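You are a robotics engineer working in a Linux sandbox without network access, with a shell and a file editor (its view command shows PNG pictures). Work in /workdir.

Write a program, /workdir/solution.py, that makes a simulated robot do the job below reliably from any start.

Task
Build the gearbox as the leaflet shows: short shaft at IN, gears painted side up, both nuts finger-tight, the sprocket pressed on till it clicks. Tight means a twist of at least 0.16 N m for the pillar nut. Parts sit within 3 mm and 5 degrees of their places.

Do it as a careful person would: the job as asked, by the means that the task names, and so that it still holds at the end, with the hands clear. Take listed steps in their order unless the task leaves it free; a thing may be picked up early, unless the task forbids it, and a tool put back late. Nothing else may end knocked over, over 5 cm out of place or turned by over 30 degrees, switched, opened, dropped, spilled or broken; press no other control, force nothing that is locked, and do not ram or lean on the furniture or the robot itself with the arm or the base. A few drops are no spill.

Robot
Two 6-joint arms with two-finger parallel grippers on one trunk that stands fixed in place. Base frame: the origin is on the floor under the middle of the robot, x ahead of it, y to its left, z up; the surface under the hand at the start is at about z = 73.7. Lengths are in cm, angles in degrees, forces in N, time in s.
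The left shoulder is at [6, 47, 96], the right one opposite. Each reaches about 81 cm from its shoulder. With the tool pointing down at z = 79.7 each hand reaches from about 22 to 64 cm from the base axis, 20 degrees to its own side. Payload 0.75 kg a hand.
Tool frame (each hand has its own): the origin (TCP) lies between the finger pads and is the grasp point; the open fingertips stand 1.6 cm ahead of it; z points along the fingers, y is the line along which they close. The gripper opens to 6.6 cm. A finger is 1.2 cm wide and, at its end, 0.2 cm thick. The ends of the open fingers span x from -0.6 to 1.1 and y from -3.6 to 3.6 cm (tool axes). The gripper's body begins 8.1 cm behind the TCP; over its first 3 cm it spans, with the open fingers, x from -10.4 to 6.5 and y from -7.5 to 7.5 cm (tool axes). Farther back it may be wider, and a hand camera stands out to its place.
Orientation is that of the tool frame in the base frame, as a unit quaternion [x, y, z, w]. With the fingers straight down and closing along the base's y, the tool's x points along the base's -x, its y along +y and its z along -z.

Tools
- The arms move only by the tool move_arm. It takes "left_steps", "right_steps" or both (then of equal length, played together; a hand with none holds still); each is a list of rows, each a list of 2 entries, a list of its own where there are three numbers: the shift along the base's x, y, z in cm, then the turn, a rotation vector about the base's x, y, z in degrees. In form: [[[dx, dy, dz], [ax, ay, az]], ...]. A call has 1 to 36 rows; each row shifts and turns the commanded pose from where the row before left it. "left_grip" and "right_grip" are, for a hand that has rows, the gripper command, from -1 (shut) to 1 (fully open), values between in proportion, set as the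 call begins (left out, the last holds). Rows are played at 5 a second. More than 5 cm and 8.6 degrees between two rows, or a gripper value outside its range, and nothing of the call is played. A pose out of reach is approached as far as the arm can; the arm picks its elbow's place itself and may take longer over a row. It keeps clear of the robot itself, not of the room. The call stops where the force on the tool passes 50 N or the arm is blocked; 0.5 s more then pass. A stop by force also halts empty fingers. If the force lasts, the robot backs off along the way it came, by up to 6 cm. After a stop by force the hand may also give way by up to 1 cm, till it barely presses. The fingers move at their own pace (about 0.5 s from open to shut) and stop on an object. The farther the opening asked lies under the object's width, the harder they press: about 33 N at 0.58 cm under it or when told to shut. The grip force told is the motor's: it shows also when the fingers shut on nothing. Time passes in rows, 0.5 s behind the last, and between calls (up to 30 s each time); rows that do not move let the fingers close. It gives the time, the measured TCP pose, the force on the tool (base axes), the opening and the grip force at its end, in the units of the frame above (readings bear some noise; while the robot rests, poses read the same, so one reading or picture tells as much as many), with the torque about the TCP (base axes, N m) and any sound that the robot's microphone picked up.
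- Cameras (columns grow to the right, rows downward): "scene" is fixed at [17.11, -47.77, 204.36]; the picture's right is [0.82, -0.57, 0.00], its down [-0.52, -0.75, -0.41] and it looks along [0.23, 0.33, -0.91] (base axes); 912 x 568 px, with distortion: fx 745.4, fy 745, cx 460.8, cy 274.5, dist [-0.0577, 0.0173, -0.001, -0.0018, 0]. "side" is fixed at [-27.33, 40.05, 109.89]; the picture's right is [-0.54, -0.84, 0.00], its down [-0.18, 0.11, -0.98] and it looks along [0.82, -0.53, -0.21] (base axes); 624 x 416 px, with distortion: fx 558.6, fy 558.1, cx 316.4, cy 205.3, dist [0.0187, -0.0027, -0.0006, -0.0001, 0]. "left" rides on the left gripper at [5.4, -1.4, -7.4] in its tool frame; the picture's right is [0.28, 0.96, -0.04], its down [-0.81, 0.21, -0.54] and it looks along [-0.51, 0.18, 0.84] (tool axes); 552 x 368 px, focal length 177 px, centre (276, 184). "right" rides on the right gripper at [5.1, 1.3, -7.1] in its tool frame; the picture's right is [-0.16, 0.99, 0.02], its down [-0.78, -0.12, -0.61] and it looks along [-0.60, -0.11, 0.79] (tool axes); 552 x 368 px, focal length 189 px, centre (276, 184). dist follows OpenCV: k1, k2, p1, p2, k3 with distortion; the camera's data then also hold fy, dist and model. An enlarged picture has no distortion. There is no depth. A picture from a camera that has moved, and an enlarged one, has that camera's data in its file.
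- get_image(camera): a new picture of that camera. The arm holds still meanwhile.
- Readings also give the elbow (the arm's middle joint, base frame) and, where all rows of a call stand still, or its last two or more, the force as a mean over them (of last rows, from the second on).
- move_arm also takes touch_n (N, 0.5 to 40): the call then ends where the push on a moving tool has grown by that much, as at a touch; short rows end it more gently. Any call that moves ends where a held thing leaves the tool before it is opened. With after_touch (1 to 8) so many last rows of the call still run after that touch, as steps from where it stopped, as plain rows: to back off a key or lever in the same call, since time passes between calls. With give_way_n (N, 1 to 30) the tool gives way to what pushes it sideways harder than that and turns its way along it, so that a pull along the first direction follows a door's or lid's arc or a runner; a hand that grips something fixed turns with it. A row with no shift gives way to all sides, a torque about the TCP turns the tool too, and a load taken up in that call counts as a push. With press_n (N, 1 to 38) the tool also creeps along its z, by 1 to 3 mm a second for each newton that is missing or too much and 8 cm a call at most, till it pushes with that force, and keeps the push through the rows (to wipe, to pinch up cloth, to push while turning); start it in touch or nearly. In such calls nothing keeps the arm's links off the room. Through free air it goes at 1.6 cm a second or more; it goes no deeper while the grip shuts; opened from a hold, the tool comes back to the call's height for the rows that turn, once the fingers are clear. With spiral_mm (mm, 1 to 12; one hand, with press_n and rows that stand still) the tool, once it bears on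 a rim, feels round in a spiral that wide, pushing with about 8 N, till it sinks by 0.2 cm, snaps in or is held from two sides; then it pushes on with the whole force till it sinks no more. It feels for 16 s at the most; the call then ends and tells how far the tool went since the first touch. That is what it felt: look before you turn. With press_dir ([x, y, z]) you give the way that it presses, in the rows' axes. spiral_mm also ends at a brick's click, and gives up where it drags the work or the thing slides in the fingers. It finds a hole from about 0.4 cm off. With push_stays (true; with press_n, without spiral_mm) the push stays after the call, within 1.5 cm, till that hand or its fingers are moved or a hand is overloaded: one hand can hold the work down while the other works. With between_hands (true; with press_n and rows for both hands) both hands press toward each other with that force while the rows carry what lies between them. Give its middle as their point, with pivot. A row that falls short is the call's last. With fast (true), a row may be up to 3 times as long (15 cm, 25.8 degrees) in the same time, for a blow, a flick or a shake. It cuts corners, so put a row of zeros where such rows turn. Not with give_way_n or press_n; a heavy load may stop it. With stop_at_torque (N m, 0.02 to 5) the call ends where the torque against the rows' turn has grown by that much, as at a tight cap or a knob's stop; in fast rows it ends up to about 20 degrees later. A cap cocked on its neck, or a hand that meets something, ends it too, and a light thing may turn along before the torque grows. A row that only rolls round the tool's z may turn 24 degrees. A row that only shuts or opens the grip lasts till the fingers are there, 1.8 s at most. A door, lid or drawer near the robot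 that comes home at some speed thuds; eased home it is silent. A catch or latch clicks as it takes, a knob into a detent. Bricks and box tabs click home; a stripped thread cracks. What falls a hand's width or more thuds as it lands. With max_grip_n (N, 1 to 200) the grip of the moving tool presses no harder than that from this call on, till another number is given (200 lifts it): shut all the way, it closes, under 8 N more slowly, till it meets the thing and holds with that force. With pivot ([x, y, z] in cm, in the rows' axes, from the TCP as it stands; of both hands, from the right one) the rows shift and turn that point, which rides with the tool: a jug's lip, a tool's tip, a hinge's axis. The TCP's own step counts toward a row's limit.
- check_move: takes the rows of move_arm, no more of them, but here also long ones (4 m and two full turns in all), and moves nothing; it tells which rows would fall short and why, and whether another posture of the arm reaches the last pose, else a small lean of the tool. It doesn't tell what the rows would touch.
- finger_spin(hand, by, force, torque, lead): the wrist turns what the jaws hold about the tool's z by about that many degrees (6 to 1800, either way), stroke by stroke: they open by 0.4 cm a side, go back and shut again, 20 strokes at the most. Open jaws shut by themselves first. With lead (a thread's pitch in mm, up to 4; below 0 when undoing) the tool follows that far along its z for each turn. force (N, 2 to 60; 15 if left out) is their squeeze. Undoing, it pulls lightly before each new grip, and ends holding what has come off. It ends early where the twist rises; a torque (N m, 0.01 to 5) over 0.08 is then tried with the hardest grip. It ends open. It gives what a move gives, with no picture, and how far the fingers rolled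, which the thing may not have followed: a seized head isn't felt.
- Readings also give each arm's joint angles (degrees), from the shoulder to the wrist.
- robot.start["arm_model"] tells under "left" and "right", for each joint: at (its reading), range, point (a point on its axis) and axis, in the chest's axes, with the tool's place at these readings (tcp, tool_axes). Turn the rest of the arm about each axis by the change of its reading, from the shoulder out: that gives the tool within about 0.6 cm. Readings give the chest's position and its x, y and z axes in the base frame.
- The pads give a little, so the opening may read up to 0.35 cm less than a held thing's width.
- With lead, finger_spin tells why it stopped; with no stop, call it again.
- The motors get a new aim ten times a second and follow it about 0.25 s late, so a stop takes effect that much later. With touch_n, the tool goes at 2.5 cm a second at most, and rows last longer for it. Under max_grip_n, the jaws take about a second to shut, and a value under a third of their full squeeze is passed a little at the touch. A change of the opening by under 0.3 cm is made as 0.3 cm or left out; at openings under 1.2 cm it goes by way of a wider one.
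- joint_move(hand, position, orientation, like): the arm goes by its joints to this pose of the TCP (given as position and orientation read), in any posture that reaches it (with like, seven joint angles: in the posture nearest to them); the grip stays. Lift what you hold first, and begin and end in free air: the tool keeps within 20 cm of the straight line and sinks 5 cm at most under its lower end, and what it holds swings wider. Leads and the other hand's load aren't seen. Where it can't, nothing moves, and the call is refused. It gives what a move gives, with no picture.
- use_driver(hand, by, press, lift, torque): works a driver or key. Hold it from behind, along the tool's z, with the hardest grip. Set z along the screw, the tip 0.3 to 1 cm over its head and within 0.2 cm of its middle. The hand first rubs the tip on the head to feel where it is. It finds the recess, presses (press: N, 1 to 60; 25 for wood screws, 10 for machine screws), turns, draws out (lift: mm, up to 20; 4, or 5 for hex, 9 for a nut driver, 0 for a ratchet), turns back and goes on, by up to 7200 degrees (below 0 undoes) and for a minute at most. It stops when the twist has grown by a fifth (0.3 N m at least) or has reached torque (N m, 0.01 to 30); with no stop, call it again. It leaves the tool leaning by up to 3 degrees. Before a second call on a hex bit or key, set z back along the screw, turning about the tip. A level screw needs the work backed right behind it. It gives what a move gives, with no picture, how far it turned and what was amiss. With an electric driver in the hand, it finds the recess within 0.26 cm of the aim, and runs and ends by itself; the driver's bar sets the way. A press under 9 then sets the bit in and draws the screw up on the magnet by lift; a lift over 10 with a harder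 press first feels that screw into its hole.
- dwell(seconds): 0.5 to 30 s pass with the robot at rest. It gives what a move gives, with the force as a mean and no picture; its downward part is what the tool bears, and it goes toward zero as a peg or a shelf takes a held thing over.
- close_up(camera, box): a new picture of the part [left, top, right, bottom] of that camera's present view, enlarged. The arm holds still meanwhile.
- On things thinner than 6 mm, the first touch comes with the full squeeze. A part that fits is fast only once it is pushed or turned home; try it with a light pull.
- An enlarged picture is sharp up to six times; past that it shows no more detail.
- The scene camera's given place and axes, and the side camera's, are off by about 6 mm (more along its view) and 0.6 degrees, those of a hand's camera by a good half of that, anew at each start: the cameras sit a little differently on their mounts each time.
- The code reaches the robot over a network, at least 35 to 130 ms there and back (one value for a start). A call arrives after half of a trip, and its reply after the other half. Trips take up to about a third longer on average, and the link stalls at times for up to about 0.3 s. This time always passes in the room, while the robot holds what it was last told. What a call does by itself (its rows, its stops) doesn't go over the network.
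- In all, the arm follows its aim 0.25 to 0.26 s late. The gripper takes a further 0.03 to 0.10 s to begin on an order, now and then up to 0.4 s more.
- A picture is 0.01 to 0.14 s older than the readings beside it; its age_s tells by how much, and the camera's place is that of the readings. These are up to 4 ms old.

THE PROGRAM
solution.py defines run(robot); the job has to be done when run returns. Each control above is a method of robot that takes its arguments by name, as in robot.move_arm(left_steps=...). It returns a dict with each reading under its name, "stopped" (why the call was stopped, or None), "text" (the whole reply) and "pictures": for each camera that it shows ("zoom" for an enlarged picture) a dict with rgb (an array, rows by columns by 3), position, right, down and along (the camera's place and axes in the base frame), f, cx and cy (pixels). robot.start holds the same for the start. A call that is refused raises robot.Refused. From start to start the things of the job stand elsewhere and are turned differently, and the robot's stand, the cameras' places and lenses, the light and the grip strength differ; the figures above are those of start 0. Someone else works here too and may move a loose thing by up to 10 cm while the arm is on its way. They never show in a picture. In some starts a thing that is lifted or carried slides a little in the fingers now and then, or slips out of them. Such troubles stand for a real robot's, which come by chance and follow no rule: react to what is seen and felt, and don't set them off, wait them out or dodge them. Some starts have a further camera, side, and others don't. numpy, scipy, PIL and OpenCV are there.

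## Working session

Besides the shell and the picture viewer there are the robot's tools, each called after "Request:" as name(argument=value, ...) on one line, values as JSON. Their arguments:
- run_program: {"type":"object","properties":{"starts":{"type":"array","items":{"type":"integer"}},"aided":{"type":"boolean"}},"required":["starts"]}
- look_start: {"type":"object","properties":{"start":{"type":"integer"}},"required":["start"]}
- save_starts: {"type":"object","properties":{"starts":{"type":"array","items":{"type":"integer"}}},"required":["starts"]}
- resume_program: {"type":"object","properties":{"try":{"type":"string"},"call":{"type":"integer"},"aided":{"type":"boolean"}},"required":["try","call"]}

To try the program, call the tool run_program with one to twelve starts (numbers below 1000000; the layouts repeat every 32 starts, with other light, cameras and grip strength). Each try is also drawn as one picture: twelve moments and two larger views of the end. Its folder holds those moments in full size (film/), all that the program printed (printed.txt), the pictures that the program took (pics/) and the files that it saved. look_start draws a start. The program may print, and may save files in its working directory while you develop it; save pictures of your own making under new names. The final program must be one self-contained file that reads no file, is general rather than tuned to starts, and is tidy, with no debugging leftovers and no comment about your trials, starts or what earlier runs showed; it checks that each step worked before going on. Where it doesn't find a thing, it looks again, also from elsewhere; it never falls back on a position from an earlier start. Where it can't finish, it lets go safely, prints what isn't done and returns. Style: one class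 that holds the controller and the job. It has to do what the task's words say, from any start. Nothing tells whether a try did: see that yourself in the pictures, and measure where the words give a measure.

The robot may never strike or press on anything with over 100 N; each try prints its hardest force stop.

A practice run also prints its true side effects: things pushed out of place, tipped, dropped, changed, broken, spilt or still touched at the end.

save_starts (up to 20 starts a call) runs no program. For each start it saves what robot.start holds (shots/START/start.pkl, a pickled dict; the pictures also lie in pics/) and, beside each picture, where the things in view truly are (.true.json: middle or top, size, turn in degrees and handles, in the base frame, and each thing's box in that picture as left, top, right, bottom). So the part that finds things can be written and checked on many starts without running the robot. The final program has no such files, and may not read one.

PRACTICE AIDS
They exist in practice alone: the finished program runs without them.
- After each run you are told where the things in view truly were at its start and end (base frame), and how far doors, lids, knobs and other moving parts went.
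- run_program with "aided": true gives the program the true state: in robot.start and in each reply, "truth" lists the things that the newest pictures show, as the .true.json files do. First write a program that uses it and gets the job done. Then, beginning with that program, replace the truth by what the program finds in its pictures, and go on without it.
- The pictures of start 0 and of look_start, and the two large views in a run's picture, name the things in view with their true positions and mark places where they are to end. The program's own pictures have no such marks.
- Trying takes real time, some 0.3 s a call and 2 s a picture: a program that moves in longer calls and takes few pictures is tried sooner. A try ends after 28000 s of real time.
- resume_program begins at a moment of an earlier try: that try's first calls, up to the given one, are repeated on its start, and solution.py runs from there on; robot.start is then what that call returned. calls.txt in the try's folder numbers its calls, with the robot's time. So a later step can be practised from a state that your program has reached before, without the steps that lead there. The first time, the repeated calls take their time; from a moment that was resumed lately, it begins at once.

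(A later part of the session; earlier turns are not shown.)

```bash
cd /workdir && ls && wc -l src/* && cat src/10_head* src/20_math* src/25_edges* src/30_models*
```

```text
build.py
cal.py
core.py
dev
dl.py
ed.py
explib.py
mont.py
pics
runs
shots
show.sh
solution.py
src
start0
stats.py
sum.sh
t1.py
t10.py
t11.py
t12.py
t13.py
t14.py
t15.py
t16.py
t2.py
t20.py
t21.py
t22.py
t23.py
t24.py
t25.py
t26.py
t27.py
t28.py
t3.py
t4.py
t5.py
t6.py
t7.py
t8.py
t9.py
tmp
   18 src/10_head.py
   53 src/20_math.py
  238 src/25_edges.py
  122 src/30_models.py
  218 src/40_motion.py
  205 src/45_sight.py
  148 src/47_survey.py
  142 src/50_plan.py
  181 src/60_hand.py
  141 src/70_job.py
    3 src/99_tail.py
 1469 total
"""Builds the gearbox of the leaflet.  Lengths are in cm, angles in degrees.

The housing lies at the edge of the arms' reach, so parts are held with the tool leaning about its
closing line and the hand camera on top, from where it looks straight down on the fingertips.  The
arms' readings are only a first guess: every grasp and every fit is lined up by matching the edges
of the parts and of the housing in the hand camera's pictures.
"""
import re
from types import SimpleNamespace as Record

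import cv2
import numpy as np
from scipy import ndimage
from scipy.spatial.transform import Rotation

SIDE = {"left": 1, "right": -1}
UP = np.array([0.0, 0.0, 1.0])


def turn(vector):
    return cv2.Rodrigues(np.radians(np.asarray(vector, float)))[0]


def turn_of(matrix):
    return Rotation.from_matrix(matrix[:3, :3]).as_rotvec(degrees=True)


def pose(place=(0, 0, 0), axes=np.eye(3)):
    frame = np.eye(4)
    frame[:3, :3], frame[:3, 3] = axes, place
    return frame


def about_y(angle):
    return pose(axes=turn([0, angle, 0]))


def about_z(angle):
    return pose(axes=turn([0, 0, angle]))


def inverse(frame):
    return pose(-frame[:3, :3].T @ frame[:3, 3], frame[:3, :3].T)


def carry(frame, points):
    return np.asarray(points, float) @ frame[:3, :3].T + frame[:3, 3]


def raised(frame, height):
    return pose(UP * height) @ frame


def heading(vector):
    return np.degrees(np.arctan2(vector[1], vector[0]))


def wrap(angle, period=360):
    return (angle + period / 2) % period - period / 2


def length(vectors):
    return np.linalg.norm(vectors, axis=-1)


def between(first, second, share):
    """The pose that lies a share of the way from the first pose to the second."""
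    swing = turn_of(second @ inverse(first))
    place = first[:3, 3] + share * (second[:3, 3] - first[:3, 3])
    return pose(place, turn(share * swing) @ first[:3, :3])


# An edge model has a row for each sample: its point, its tangent (the inside lies to the left, seen
# from above) and the colour mix in which the inside is the brighter side.
ANY, LIGHT, DARK = (0, 0, 0), (0.33, 0.34, 0.33), (-0.33, -0.34, -0.33)
RED, YELLOW, BLUE = (0.7, -0.4, -0.3), (0.45, 0.25, -0.7), (-0.45, -0.25, 0.7)


def edge_rows(points, tangents, tone):
    return np.hstack([points, np.broadcast_to(tangents, points.shape), np.broadcast_to(tone, points.shape)])


def moved(rows, frame):
    return np.hstack([carry(frame, rows[:, :3]), rows[:, 3:6] @ frame[:3, :3].T, rows[:, 6:]])


def circle(radius, z, tone=ANY, centre=(0, 0), count=36):
    angle = np.arange(count) * 2 * np.pi / count
    out = np.stack([np.cos(angle), np.sin(angle), 0 * angle], 1)
    return edge_rows(radius * out + [*centre, z], np.cross(UP, out), tone)


def line(start, end, tone=ANY, count=10):
    start, end = np.array(start, float), np.array(end, float)
    shares = (np.arange(count)[:, None] + 0.5) / count
    return edge_rows(start + shares * (end - start), (end - start) / length(end - start), tone)


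def oblong(half_x, half_y, z, tone=ANY, centre=(0, 0), trim=0.0, counts=(10, 20)):
    rows = []
    for sign in (1, -1):
        for ends, count in zip(([[half_x - trim, half_y], [trim - half_x, half_y]],
                                [[half_x, trim - half_y], [half_x, half_y - trim]]), counts):
            rows.append(line(*[(*(sign * np.array(end) + centre), z) for end in ends], tone, count))
    return np.vstack(rows)


def flanks(radius, low, high, eye, tone=ANY, centre=(0, 0), count=8):
    """The two outlines of an upright cylinder."""
    toward = eye[:2] - centre
    spread = np.degrees(np.arccos(min(1.0, radius / max(length(toward), 1e-6))))
    rows = []
    for sign, ends in ((1, (low, high)), (-1, (high, low))):
        foot = turn([0, 0, heading(toward) + sign * spread])[:2, 0] * radius + centre
        rows.append(line((*foot, ends[0]), (*foot, ends[1]), tone, count if spread > 25 else 0))
    return np.vstack(rows)


def solid(x, y, radius, low, high, half=(0, 0), yaw=0):
    """An upright prism: a rectangle of the given half sides, grown all round by the radius."""
    return np.array([x, y, radius, low, high, *half, yaw], float)


def set_up(solids, frame, scale):
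    """The solids of a thing, scaled and moved to its pose."""
    placed = np.array(solids) * ([scale] * 7 + [1])
    placed[:, :2] = carry(frame, placed[:, :3] * [1, 1, 0])[:, :2]
    return placed + [0, 0, 0, frame[2, 3], frame[2, 3], 0, 0, heading(frame[:3, 0])]


def outside(solids, points):
    """How far the points lie beside and above each solid, with the solids along the last axis."""
    x, y, radius, _, high, half_x, half_y, yaw = np.transpose(solids)
    dx, dy = points[..., 0] - x, points[..., 1] - y
    cos, sin = np.cos(np.radians(yaw)), np.sin(np.radians(yaw))
    u, v = np.abs(cos * dx + sin * dy) - half_x, np.abs(cos * dy - sin * dx) - half_y
    beside = np.hypot(np.maximum(u, 0), np.maximum(v, 0)) + np.minimum(np.maximum(u, v), 0) - radius
    return beside, points[..., 2] - high


def in_sight(rows, eye, solids):
    """The rows of an edge model that no solid hides."""
    if not len(solids):
        return rows
    solids = np.array(solids)
    start, ray = rows[:, None, :3], (eye - rows[:, :3])[:, None]
    low, high = (np.clip((solids[:, k] - start[..., 2]) / ray[..., 2], 0, 1) for k in (3, 4))
    shares = low + np.linspace(0, 1, 9)[:, None, None] * (high - low)
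    beside = outside(solids, start + shares[..., None] * ray)[0]
    return rows[~((beside < -0.02) & (high - low > 0.004)).any((0, 2))]


def view_of(picture):
    axes = np.stack([picture["right"], picture["down"], picture["along"]], 1)
    focal = np.array([picture["f"], picture.get("fy", picture["f"])])
    centre = np.array([picture["cx"], picture["cy"]]) - 0.5
    image = cv2.GaussianBlur(picture["rgb"].astype(np.float32), (0, 0), 0.8)
    if "dist" in picture:
        lens = np.array([[focal[0], 0, centre[0]], [0, focal[1], centre[1]], [0, 0, 1]])
        image = cv2.undistort(image, lens, np.array(picture["dist"], float))
    return Record(image=image, frame=pose(picture["position"], Rotation.from_matrix(axes).as_matrix()),
                  focal=focal, centre=centre, masked=np.full(image.shape[:2], np.inf))


def project(view, points):
    """Pixels of points that are given in the camera's frame."""
    return points[..., :2] / np.maximum(points[..., 2:], 0.3) * view.focal + view.centre


def sample(image, pixels):
    flat = pixels.reshape(-1, pixels.shape[-2], 2).astype(np.float32)
< truncated lines 272-273 >
...values.reshape(pixels.shape[:-1] + image.shape[2:])


def masking(view, points, distance=0.0):
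    """The view without what lies in the points' outline and beyond a distance."""
    outline = cv2.convexHull(np.round(project(view, np.reshape(points, (-1, 3)))).astype(np.int32))
    cover = cv2.fillConvexPoly(np.zeros(view.masked.shape, np.uint8), outline, 1)
    cover = cv2.polylines(cover, [outline], True, 1, 7)
    return Record(**{**vars(view), "masked": np.where(cover, np.minimum(view.masked, distance), view.masked)})


def visible(view, points):
    pixels, last = project(view, points), np.array(view.masked.shape[::-1]) - 1
    index = np.clip(np.round(pixels), 0, last).astype(int)
    inside = ((pixels > 3) & (pixels < last - 3)).all(-1) & (points[..., 2] > 1)
    return inside & (length(points) < view.masked[index[..., 1], index[..., 0]])


def draw_model(view, rows, frame):
    """Pixels, outward normals and rows of the model's samples that lie in the usable picture."""
    points = carry(frame, rows[:, :3])
    pixels = project(view, points)
    along = project(view, points + 0.01 * rows[:, 3:6] @ frame[:3, :3].T) - pixels
    along /= length(along)[:, None] + 1e-9
    keep = visible(view, points)
    return pixels[keep], along[keep, ::-1] * [-1, 1], rows[keep]


def contrast(change, tones):
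    """Strength of colour changes in the wanted mix; any change counts where no mix is given."""
    return np.where(tones.any(-1), (change * tones).sum(-1), 0.58 * length(change))


def find_edges(view, pixels, normals, tones, reach):
    """Offset along each normal to the likeliest edge, and its strength."""
    steps = np.arange(-int(reach) - 2, int(reach) + 3)
    across = np.array([-2.0, 0.0, 2.0])[:, None, None, None] * (normals[:, ::-1] * [1, -1])[:, None]
    colours = sample(view.image, pixels[:, None] + steps[:, None] * normals[:, None] + across).mean(0)
    response = contrast(colours[:, :-2] - colours[:, 2:], tones[:, None])
    left, middle, right = response[:, :-2], response[:, 1:-1], response[:, 2:]
    peaks = np.where((middle >= left) & (middle > right), np.maximum(middle, 0), 0)
    best = np.argmax(np.sqrt(peaks) * np.exp(-(steps[2:-2] / reach) ** 2), 1)
    left, middle, right, peak = (a[np.arange(len(best)), best] for a in (left, middle, right, peaks))
    return steps[2:-2][best] + np.clip(0.5 * (right - left) / (2 * middle - left - right + 1e-6), -0.5, 0.5), peak


def fit_edges(views, model, frame, freedom, reaches=(8, 5, 3, 2), prior=None):
    """Refines a thing's pose in the camera's frame.  `model` gives its edges as seen from a point, and
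    `freedom` says how far it may shift and turn from the prior, along and about its own axes."""
    prior = frame if prior is None else prior
    pull = np.diag(1 / np.square(freedom))
    support, normal_matrix = 0.0, pull
    for reach in reaches:
        rows = model(inverse(frame)[:3, 3])
        slopes, offsets, strengths = [np.zeros((0, 6))], [[]], [[]]
        for view in views:
            pixels, normals, seen = draw_model(view, rows, frame)
            if not len(seen):
                continue
            offset, strength = find_edges(view, pixels, normals, seen[:, 6:9], reach)
            points = carry(frame, seen[:, :3])
            side = normals * view.focal / points[:, 2:]
            way = np.column_stack([side, -(side * points[:, :2]).sum(1) / points[:, 2]]) @ frame[:3, :3]
            slopes.append(np.hstack([way, np.radians(np.cross(seen[:, :3], way))]))
            offsets.append(offset)
            strengths.append(strength)
        slopes, offsets, strengths = np.vstack(slopes), np.hstack(offsets), np.hstack(strengths)
        if len(offsets) < 12:
            return Record(frame=frame, support=0.0, count=0, spread=np.diag(np.square(freedom)))
        drift = inverse(prior) @ frame
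        drift = np.r_[drift[:3, 3], turn_of(drift)]
        step = np.zeros(6)
        for width in (reach, 0.6 * reach, 0.4 * reach, 0.3 * reach):
            weights = 0.5 * strengths ** 2 / (strengths ** 2 + 60) / (1 + ((offsets - slopes @ step) / width) ** 2) ** 2
            normal_matrix = slopes.T * weights @ slopes + pull
            step = np.linalg.solve(normal_matrix, slopes.T @ (weights * offsets) - pull @ drift)
        frame = frame @ pose(step[:3], turn(step[3:]))
        support = np.mean((np.abs(offsets - slopes @ step) < 1.0) & (strengths > 4))
    return Record(frame=frame, support=support, count=len(offsets), spread=np.linalg.inv(normal_matrix))


def plan_of(views, frame, half, step):
    """The pictures laid onto the xy plane of a frame, as far as `half` from its origin; later ones lie on top."""
    counts = np.round(np.broadcast_to(half, 2) / step).astype(int)
    grid = np.mgrid[-counts[0]:counts[0] + 1, -counts[1]:counts[1] + 1, :1][..., 0].transpose(1, 2, 0) * step
    image, seen = np.zeros(grid.shape, np.float32), np.zeros(grid.shape[:2], bool)
    points = carry(frame, grid)
    for view in views:
        if visible(view, points[::6, ::6]).any():
            inside = visible(view, points)
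            blur = 0.4 * step * view.focal[0] / np.median(points[inside, 2])
            colours = sample(cv2.GaussianBlur(view.image, (0, 0), blur), project(view, points))
            exposure = (image[inside & seen].sum(0) + 1e4) / (colours[inside & seen].sum(0) + 1e4)
            image[inside] = colours[inside] * exposure
            seen |= inside
    seen = ndimage.binary_erosion(seen)
    return Record(image=image, slopes=np.array(np.gradient(image, axis=(0, 1))) * seen[..., None], seen=seen,
                  frame=frame, grid=grid, step=step, eye=inverse(frame)[:3, 3], layers={})


def match_edges(plan, rows):
    """For each place of a plan, the share of the model's edges that show if the model is shifted there."""
    flat = [plan.eye[:2] + (points[:, :2] - plan.eye[:2]) * plan.eye[2] / (plan.eye[2] - points[:, 2:])
            for points in (rows[:, :3], rows[:, :3] + 0.01 * rows[:, 3:6])]
    sectors = np.round((heading((flat[1] - flat[0]).T) + 90) / 15).astype(int) % 24
    total, count = np.zeros((2, *plan.seen.shape), np.float32)
    for shift, sector, tone in zip(np.round(flat[0] / plan.step).astype(int), sectors, rows[:, 6:9]):
        key = (sector, *tone)
        if key not in plan.layers:
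            slopes = (plan.slopes @ tone.astype(np.float32))[..., None] if tone.any() else 0.58 * plan.slopes
            inward = np.tensordot(turn([0, 0, 15 * sector])[:2, 0].astype(np.float32), slopes, 1)
            agreement = (inward * (np.abs(inward) if tone.any() else inward)).sum(-1) / ((slopes ** 2).sum((0, 3)) + 6)
            plan.layers[key] = np.maximum(agreement, 0) ** 2
        source, target = (tuple(slice(max(k, 0), max(size + min(k, 0), 0)) for k, size in zip(way, total.shape))
                          for way in (shift, -shift))
        total[target] += plan.layers[key][source]
        count[target] += plan.seen[source]
    return total / np.maximum(count, 0.6 * len(rows) + 1)



def matches(plan, model, level, reach, yaws):
    """The best poses, in the camera's frame, of a thing whose foot is `level` under a plan; the best first."""
    stances = [pose(-UP * level) @ about_z(yaw) for yaw in yaws]
    scores = np.array([match_edges(plan, moved(model(carry(inverse(stance), plan.eye)), stance)) for stance in stances])
    best = scores.max(0) * (np.abs(plan.grid) <= reach).all(-1)
    peaks = np.argwhere((best == ndimage.maximum_filter(best, int(1.6 / plan.step))) & (best > 0))
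    return [Record(score=best[i, j], frame=plan.frame @ pose(plan.grid[i, j]) @ stances[scores[:, i, j].argmax()])
            for i, j in sorted([*peaks, (0, 0)], key=lambda peak: -best[tuple(peak)])[:4]]


def paint_of(colour):
    hue, saturation, _ = cv2.cvtColor(np.float32([[colour]]), cv2.COLOR_RGB2HSV)[0, 0]
    for paint, middle, spread, least in ((RED, -5, 28, 0.3), (YELLOW, 50, 27, 0.22), (BLUE, 220, 35, 0.36)):
        if abs(wrap(hue - middle)) < spread and saturation > least:
            return paint
    return ANY

# The kit's measures hold at its largest size; the scale of the kit at hand is measured.  The housing's
# frame lies on the table under its middle, with y pointing to IN.
IN, OUT, STUD = 2.1, -2.1, 7.4
DECK, PILLAR_TOP, STUD_TOP = 3.2, 8.3, 10.7
HOUSING_SOLIDS = [solid(0, 0, 0, 0, 0.5, (5.7, 11.2)), solid(0, 0, 0.5, 0, 2.7, (3.67, 8.29)),
                  solid(0, 0, 0, 0, DECK, (3.7, 8.3))]
HOUSING_SOLIDS += [solid(0, y, 1.09, DECK, PILLAR_TOP - 0.03) for y in (STUD, -STUD)]
HOUSING_SOLIDS += [solid(0, y, 0.38, PILLAR_TOP, STUD_TOP - 0.1) for y in (STUD, -STUD)]
HOUSING_SOLIDS += [solid(x, y, 0.5, 0, 0.95) for x in (4.755, -4.755) for y in (10.255, -10.255)]
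RIB_SOLID = solid(0, 0, 0, 0, 2.75, (4.7, 7.7))
HOLDER_SOLIDS = [solid(0, 0, 0, 0, 2.55, (1.8, 5.0)), solid(0, 0, 0, 0, 0.55, (3.7, 1.15))]
SOCKETS = [(0, 2.8, 0.42), (0, -2.8, 0.42)]
LEAFLET_SOLIDS = [solid(9.5 + step, 0, 0, 0, 3 * step + 2.5, (9.5 - step, 23)) for step in range(9)]


def housing_edges(eye):
    rows = [oblong(5.7, 11.2, 0.5, ANY, trim=0.3), oblong(4.17, 8.79, 2.74, LIGHT, trim=0.8)]
    for sign in (1, -1):
        seat, pillar = (0, sign * IN), (0, sign * STUD)
        rows += [circle(0.51, 0.95, LIGHT, (sign * 4.755, y), 12) for y in (10.255, -10.255)]
        rows += [circle(1.485, DECK, YELLOW, seat), circle(0.72, DECK, BLUE, seat, 16),
                 circle(1.092, 8.28, ANY, pillar, 24), flanks(1.092, DECK, 8.28, eye, ANY, pillar),
                 circle(0.4, 10.6, ANY, pillar, 12), flanks(0.38, 8.3, 10.1, eye, DARK, pillar)]
        for y in np.arange(-3, 4) * 2.5:
            for ends in ([[4.68, -0.1], [4.68, 0.1]], [[4.3, -0.18], [4.55, -0.18]], [[4.55, 0.18], [4.3, 0.18]]):
                rows.append(line(*[(sign * dx, y + sign * dy, 2.75) for dx, dy in ends], LIGHT, 1))
    return np.vstack(rows)


def holder_edges(eye):
    rows = [oblong(1.81, 5.02, 2.55, YELLOW, trim=0.2)]
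    for sign in (1, -1):
        rows += [circle(0.95, 2.88, BLUE, (0, sign * 2.8), 16), circle(0.46, 0.57, LIGHT, (sign * 3.0, 0), 12)]
    return np.vstack(rows)


def shaft_kind(name, height):
    def edges(eye):
        return np.vstack([circle(0.95, 2.47), circle(0.45, height, LIGHT, count=24), circle(0.6, height - 0.15),
                          flanks(0.6, 2.5, height - 0.2, eye, count=14), flanks(0.6, 0.2, 2.2, eye, count=4)])
    return Record(name=name, shape="shaft", edges=edges, height=height, width=1.2, nip=height - 1.7, period=0,
                  face=(0.3, height), paint=ANY, solids=[solid(0, 0, 0.59, 0, height - 0.15), solid(0, 0, 0.95, 2.2, 2.47)])


def gear_kind(name, teeth, tone):
    rows = np.vstack([circle(0.07 * teeth - 0.214, 1.11, tone, count=48), circle(0.96, 1.25, np.negative(tone)),
                      circle(0.722, 1.4, DARK, count=24)])
    return Record(name=name, shape="gear", edges=lambda eye: rows, height=1.4, width=0.14 * teeth, nip=0.55,
                  period=0, face=(0.035 * teeth + 0.39, 1.11), paint=tone,
                  solids=[solid(0, 0, 0.07 * teeth + 0.12, 0.3, 1.1), solid(0, 0, 0.95, 0, 1.25)])


def bearing_kind():
    rows = np.vstack([circle(1.4, 1.16), circle(1.166, 1.3, DARK), circle(0.904, 1.3, LIGHT),
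                      circle(0.62, 1.2, DARK, count=24)])
    return Record(name="bearing", shape="bearing", edges=lambda eye: rows, height=1.3, width=2.8, nip=0.5,
                  period=0, face=(1.28, 1.3), paint=ANY, solids=[solid(0, 0, 1.4, 0, 1.16)])


def plate_kind():
    rows = np.vstack([oblong(2.08, 8.56, 1.2, LIGHT, trim=0.2, counts=(8, 30))]
                     + [circle(1.505, 1.2, DARK, (0, y), 30) for y in (IN, OUT)]
                     + [circle(0.585, 1.2, DARK, (0, y), 20) for y in (STUD, -STUD)])
    return Record(name="plate", shape="plate", edges=lambda eye: rows, height=1.2, width=4.2, nip=0.5,
                  period=180, face=(0.3, 1.2), paint=ANY, solids=[solid(0, 0, 0, 0, 1.2, (2.1, 8.6))])


def nut_kind():
    rows = np.vstack([circle(0.622, 1.4, LIGHT), circle(0.397, 1.4, DARK), circle(0.845, 0.1, YELLOW)])
    return Record(name="nut", shape="nut", edges=lambda eye: rows, height=1.4, width=1.5, nip=0.7,
                  period=0, face=(0.51, 1.4), paint=YELLOW,
                  solids=[solid(0, 0, 0.72, 0.3, 1.35), solid(0, 0, 0.84, 0, 0.1)])


def sprocket_kind():
    rows = [circle(0.72, 1.5, DARK, count=20), circle(1.171, 1.5, LIGHT, count=28)]
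    for angle in np.arange(14) * 360 / 14:
        for ends, count in (([[1.75, -0.32, 0.5], [2.05, -0.22, 0.5]], 2), ([[2.32, -0.1, 0.4], [2.32, 0.1, 0.4]], 1),
                            ([[2.05, 0.22, 0.5], [1.75, 0.32, 0.5]], 2)):
            rows.append(line(*carry(about_z(angle), ends), ANY, count))
    rows = np.vstack(rows)
    return Record(name="sprocket", shape="sprocket", edges=lambda eye: rows, height=1.5, width=2.5, nip=0.85,
                  period=360 / 14, face=(1.45, 0.5), paint=ANY,
                  solids=[solid(0, 0, 2.3, 0, 0.4), solid(0, 0, 1.25, 0, 1.4)])


def finger_corners(opening, sign, back):
    """A finger's cross-section at some distance from its tip: near outer, near inner, far inner, far outer."""
    near, far = 0.809 + 0.196 * back, -0.186 - 0.353 * back
    inner, outer = sign * (opening / 2 + np.array([-0.011 + 0.098 * back, 0.16 + 0.448 * back]))
    return np.array([[x, y, 1.634 - back] for x, y in ((near, outer), (near, inner), (far, inner), (far, outer))])


def finger_root(opening, sign):
    profile = ((1.7, -3.2), (2.15, -3.6), (2.35, -4.4), (2.0, -7.0), (-2.5, -7.0), (-2.3, -3.2))
    return np.array([[x, sign * (opening / 2 + y), z] for x, z in profile for y in (0.65, 2.7)])


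def finger_edges(opening):
    rows = []
    for sign in (1, -1):
        tip, root = finger_corners(opening, sign, 0), finger_corners(opening, sign, 2.5)
        for ends, count in (((root[0], tip[0]), 16), ((tip[1], tip[2]), 6), ((tip[2], root[2]), 16)):
            rows.append(line(*ends[::sign], DARK, count))
    return np.vstack(rows)


def gripper_balls(opening, camera):
    """Balls (x, y, z, radius) in the tool's frame that cover the gripper, with a margin away from the tips."""
    balls = [(*camera, 2.2)]
    for sign in (1, -1):
        for back in (0, 0.5, 1, 1.6, 2.3, 3, 3.8, 4.6, 5.4):
            corners = finger_corners(opening, sign, back)
            balls += [(*point, 0.05 * back) for point in np.vstack([corners, (corners + np.roll(corners, 1, 0)) / 2])]
        balls += [(x, sign * (opening / 2 + 2), z, 1.6) for x in (-1.6, 0, 1.6) for z in (-4.8, -6.8)]
        balls += [(x, sign * y, -9.2, 1.7) for x in (-1.8, 0, 1.8) for y in (0.9, 2.7, 4.6, 6.5)]
        balls += [(x, sign * 1.2, z, 1.7) for x, z in ((-3.5, -11.5), (-6, -12.8), (-8, -12), (-10.1, -10.9),
                                                       (-10.8, -12.3), (-8.5, -14))]
    balls += [(0, 0, z, 4) for z in (-13, -16.5, -20)]
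    return np.array(balls)
```

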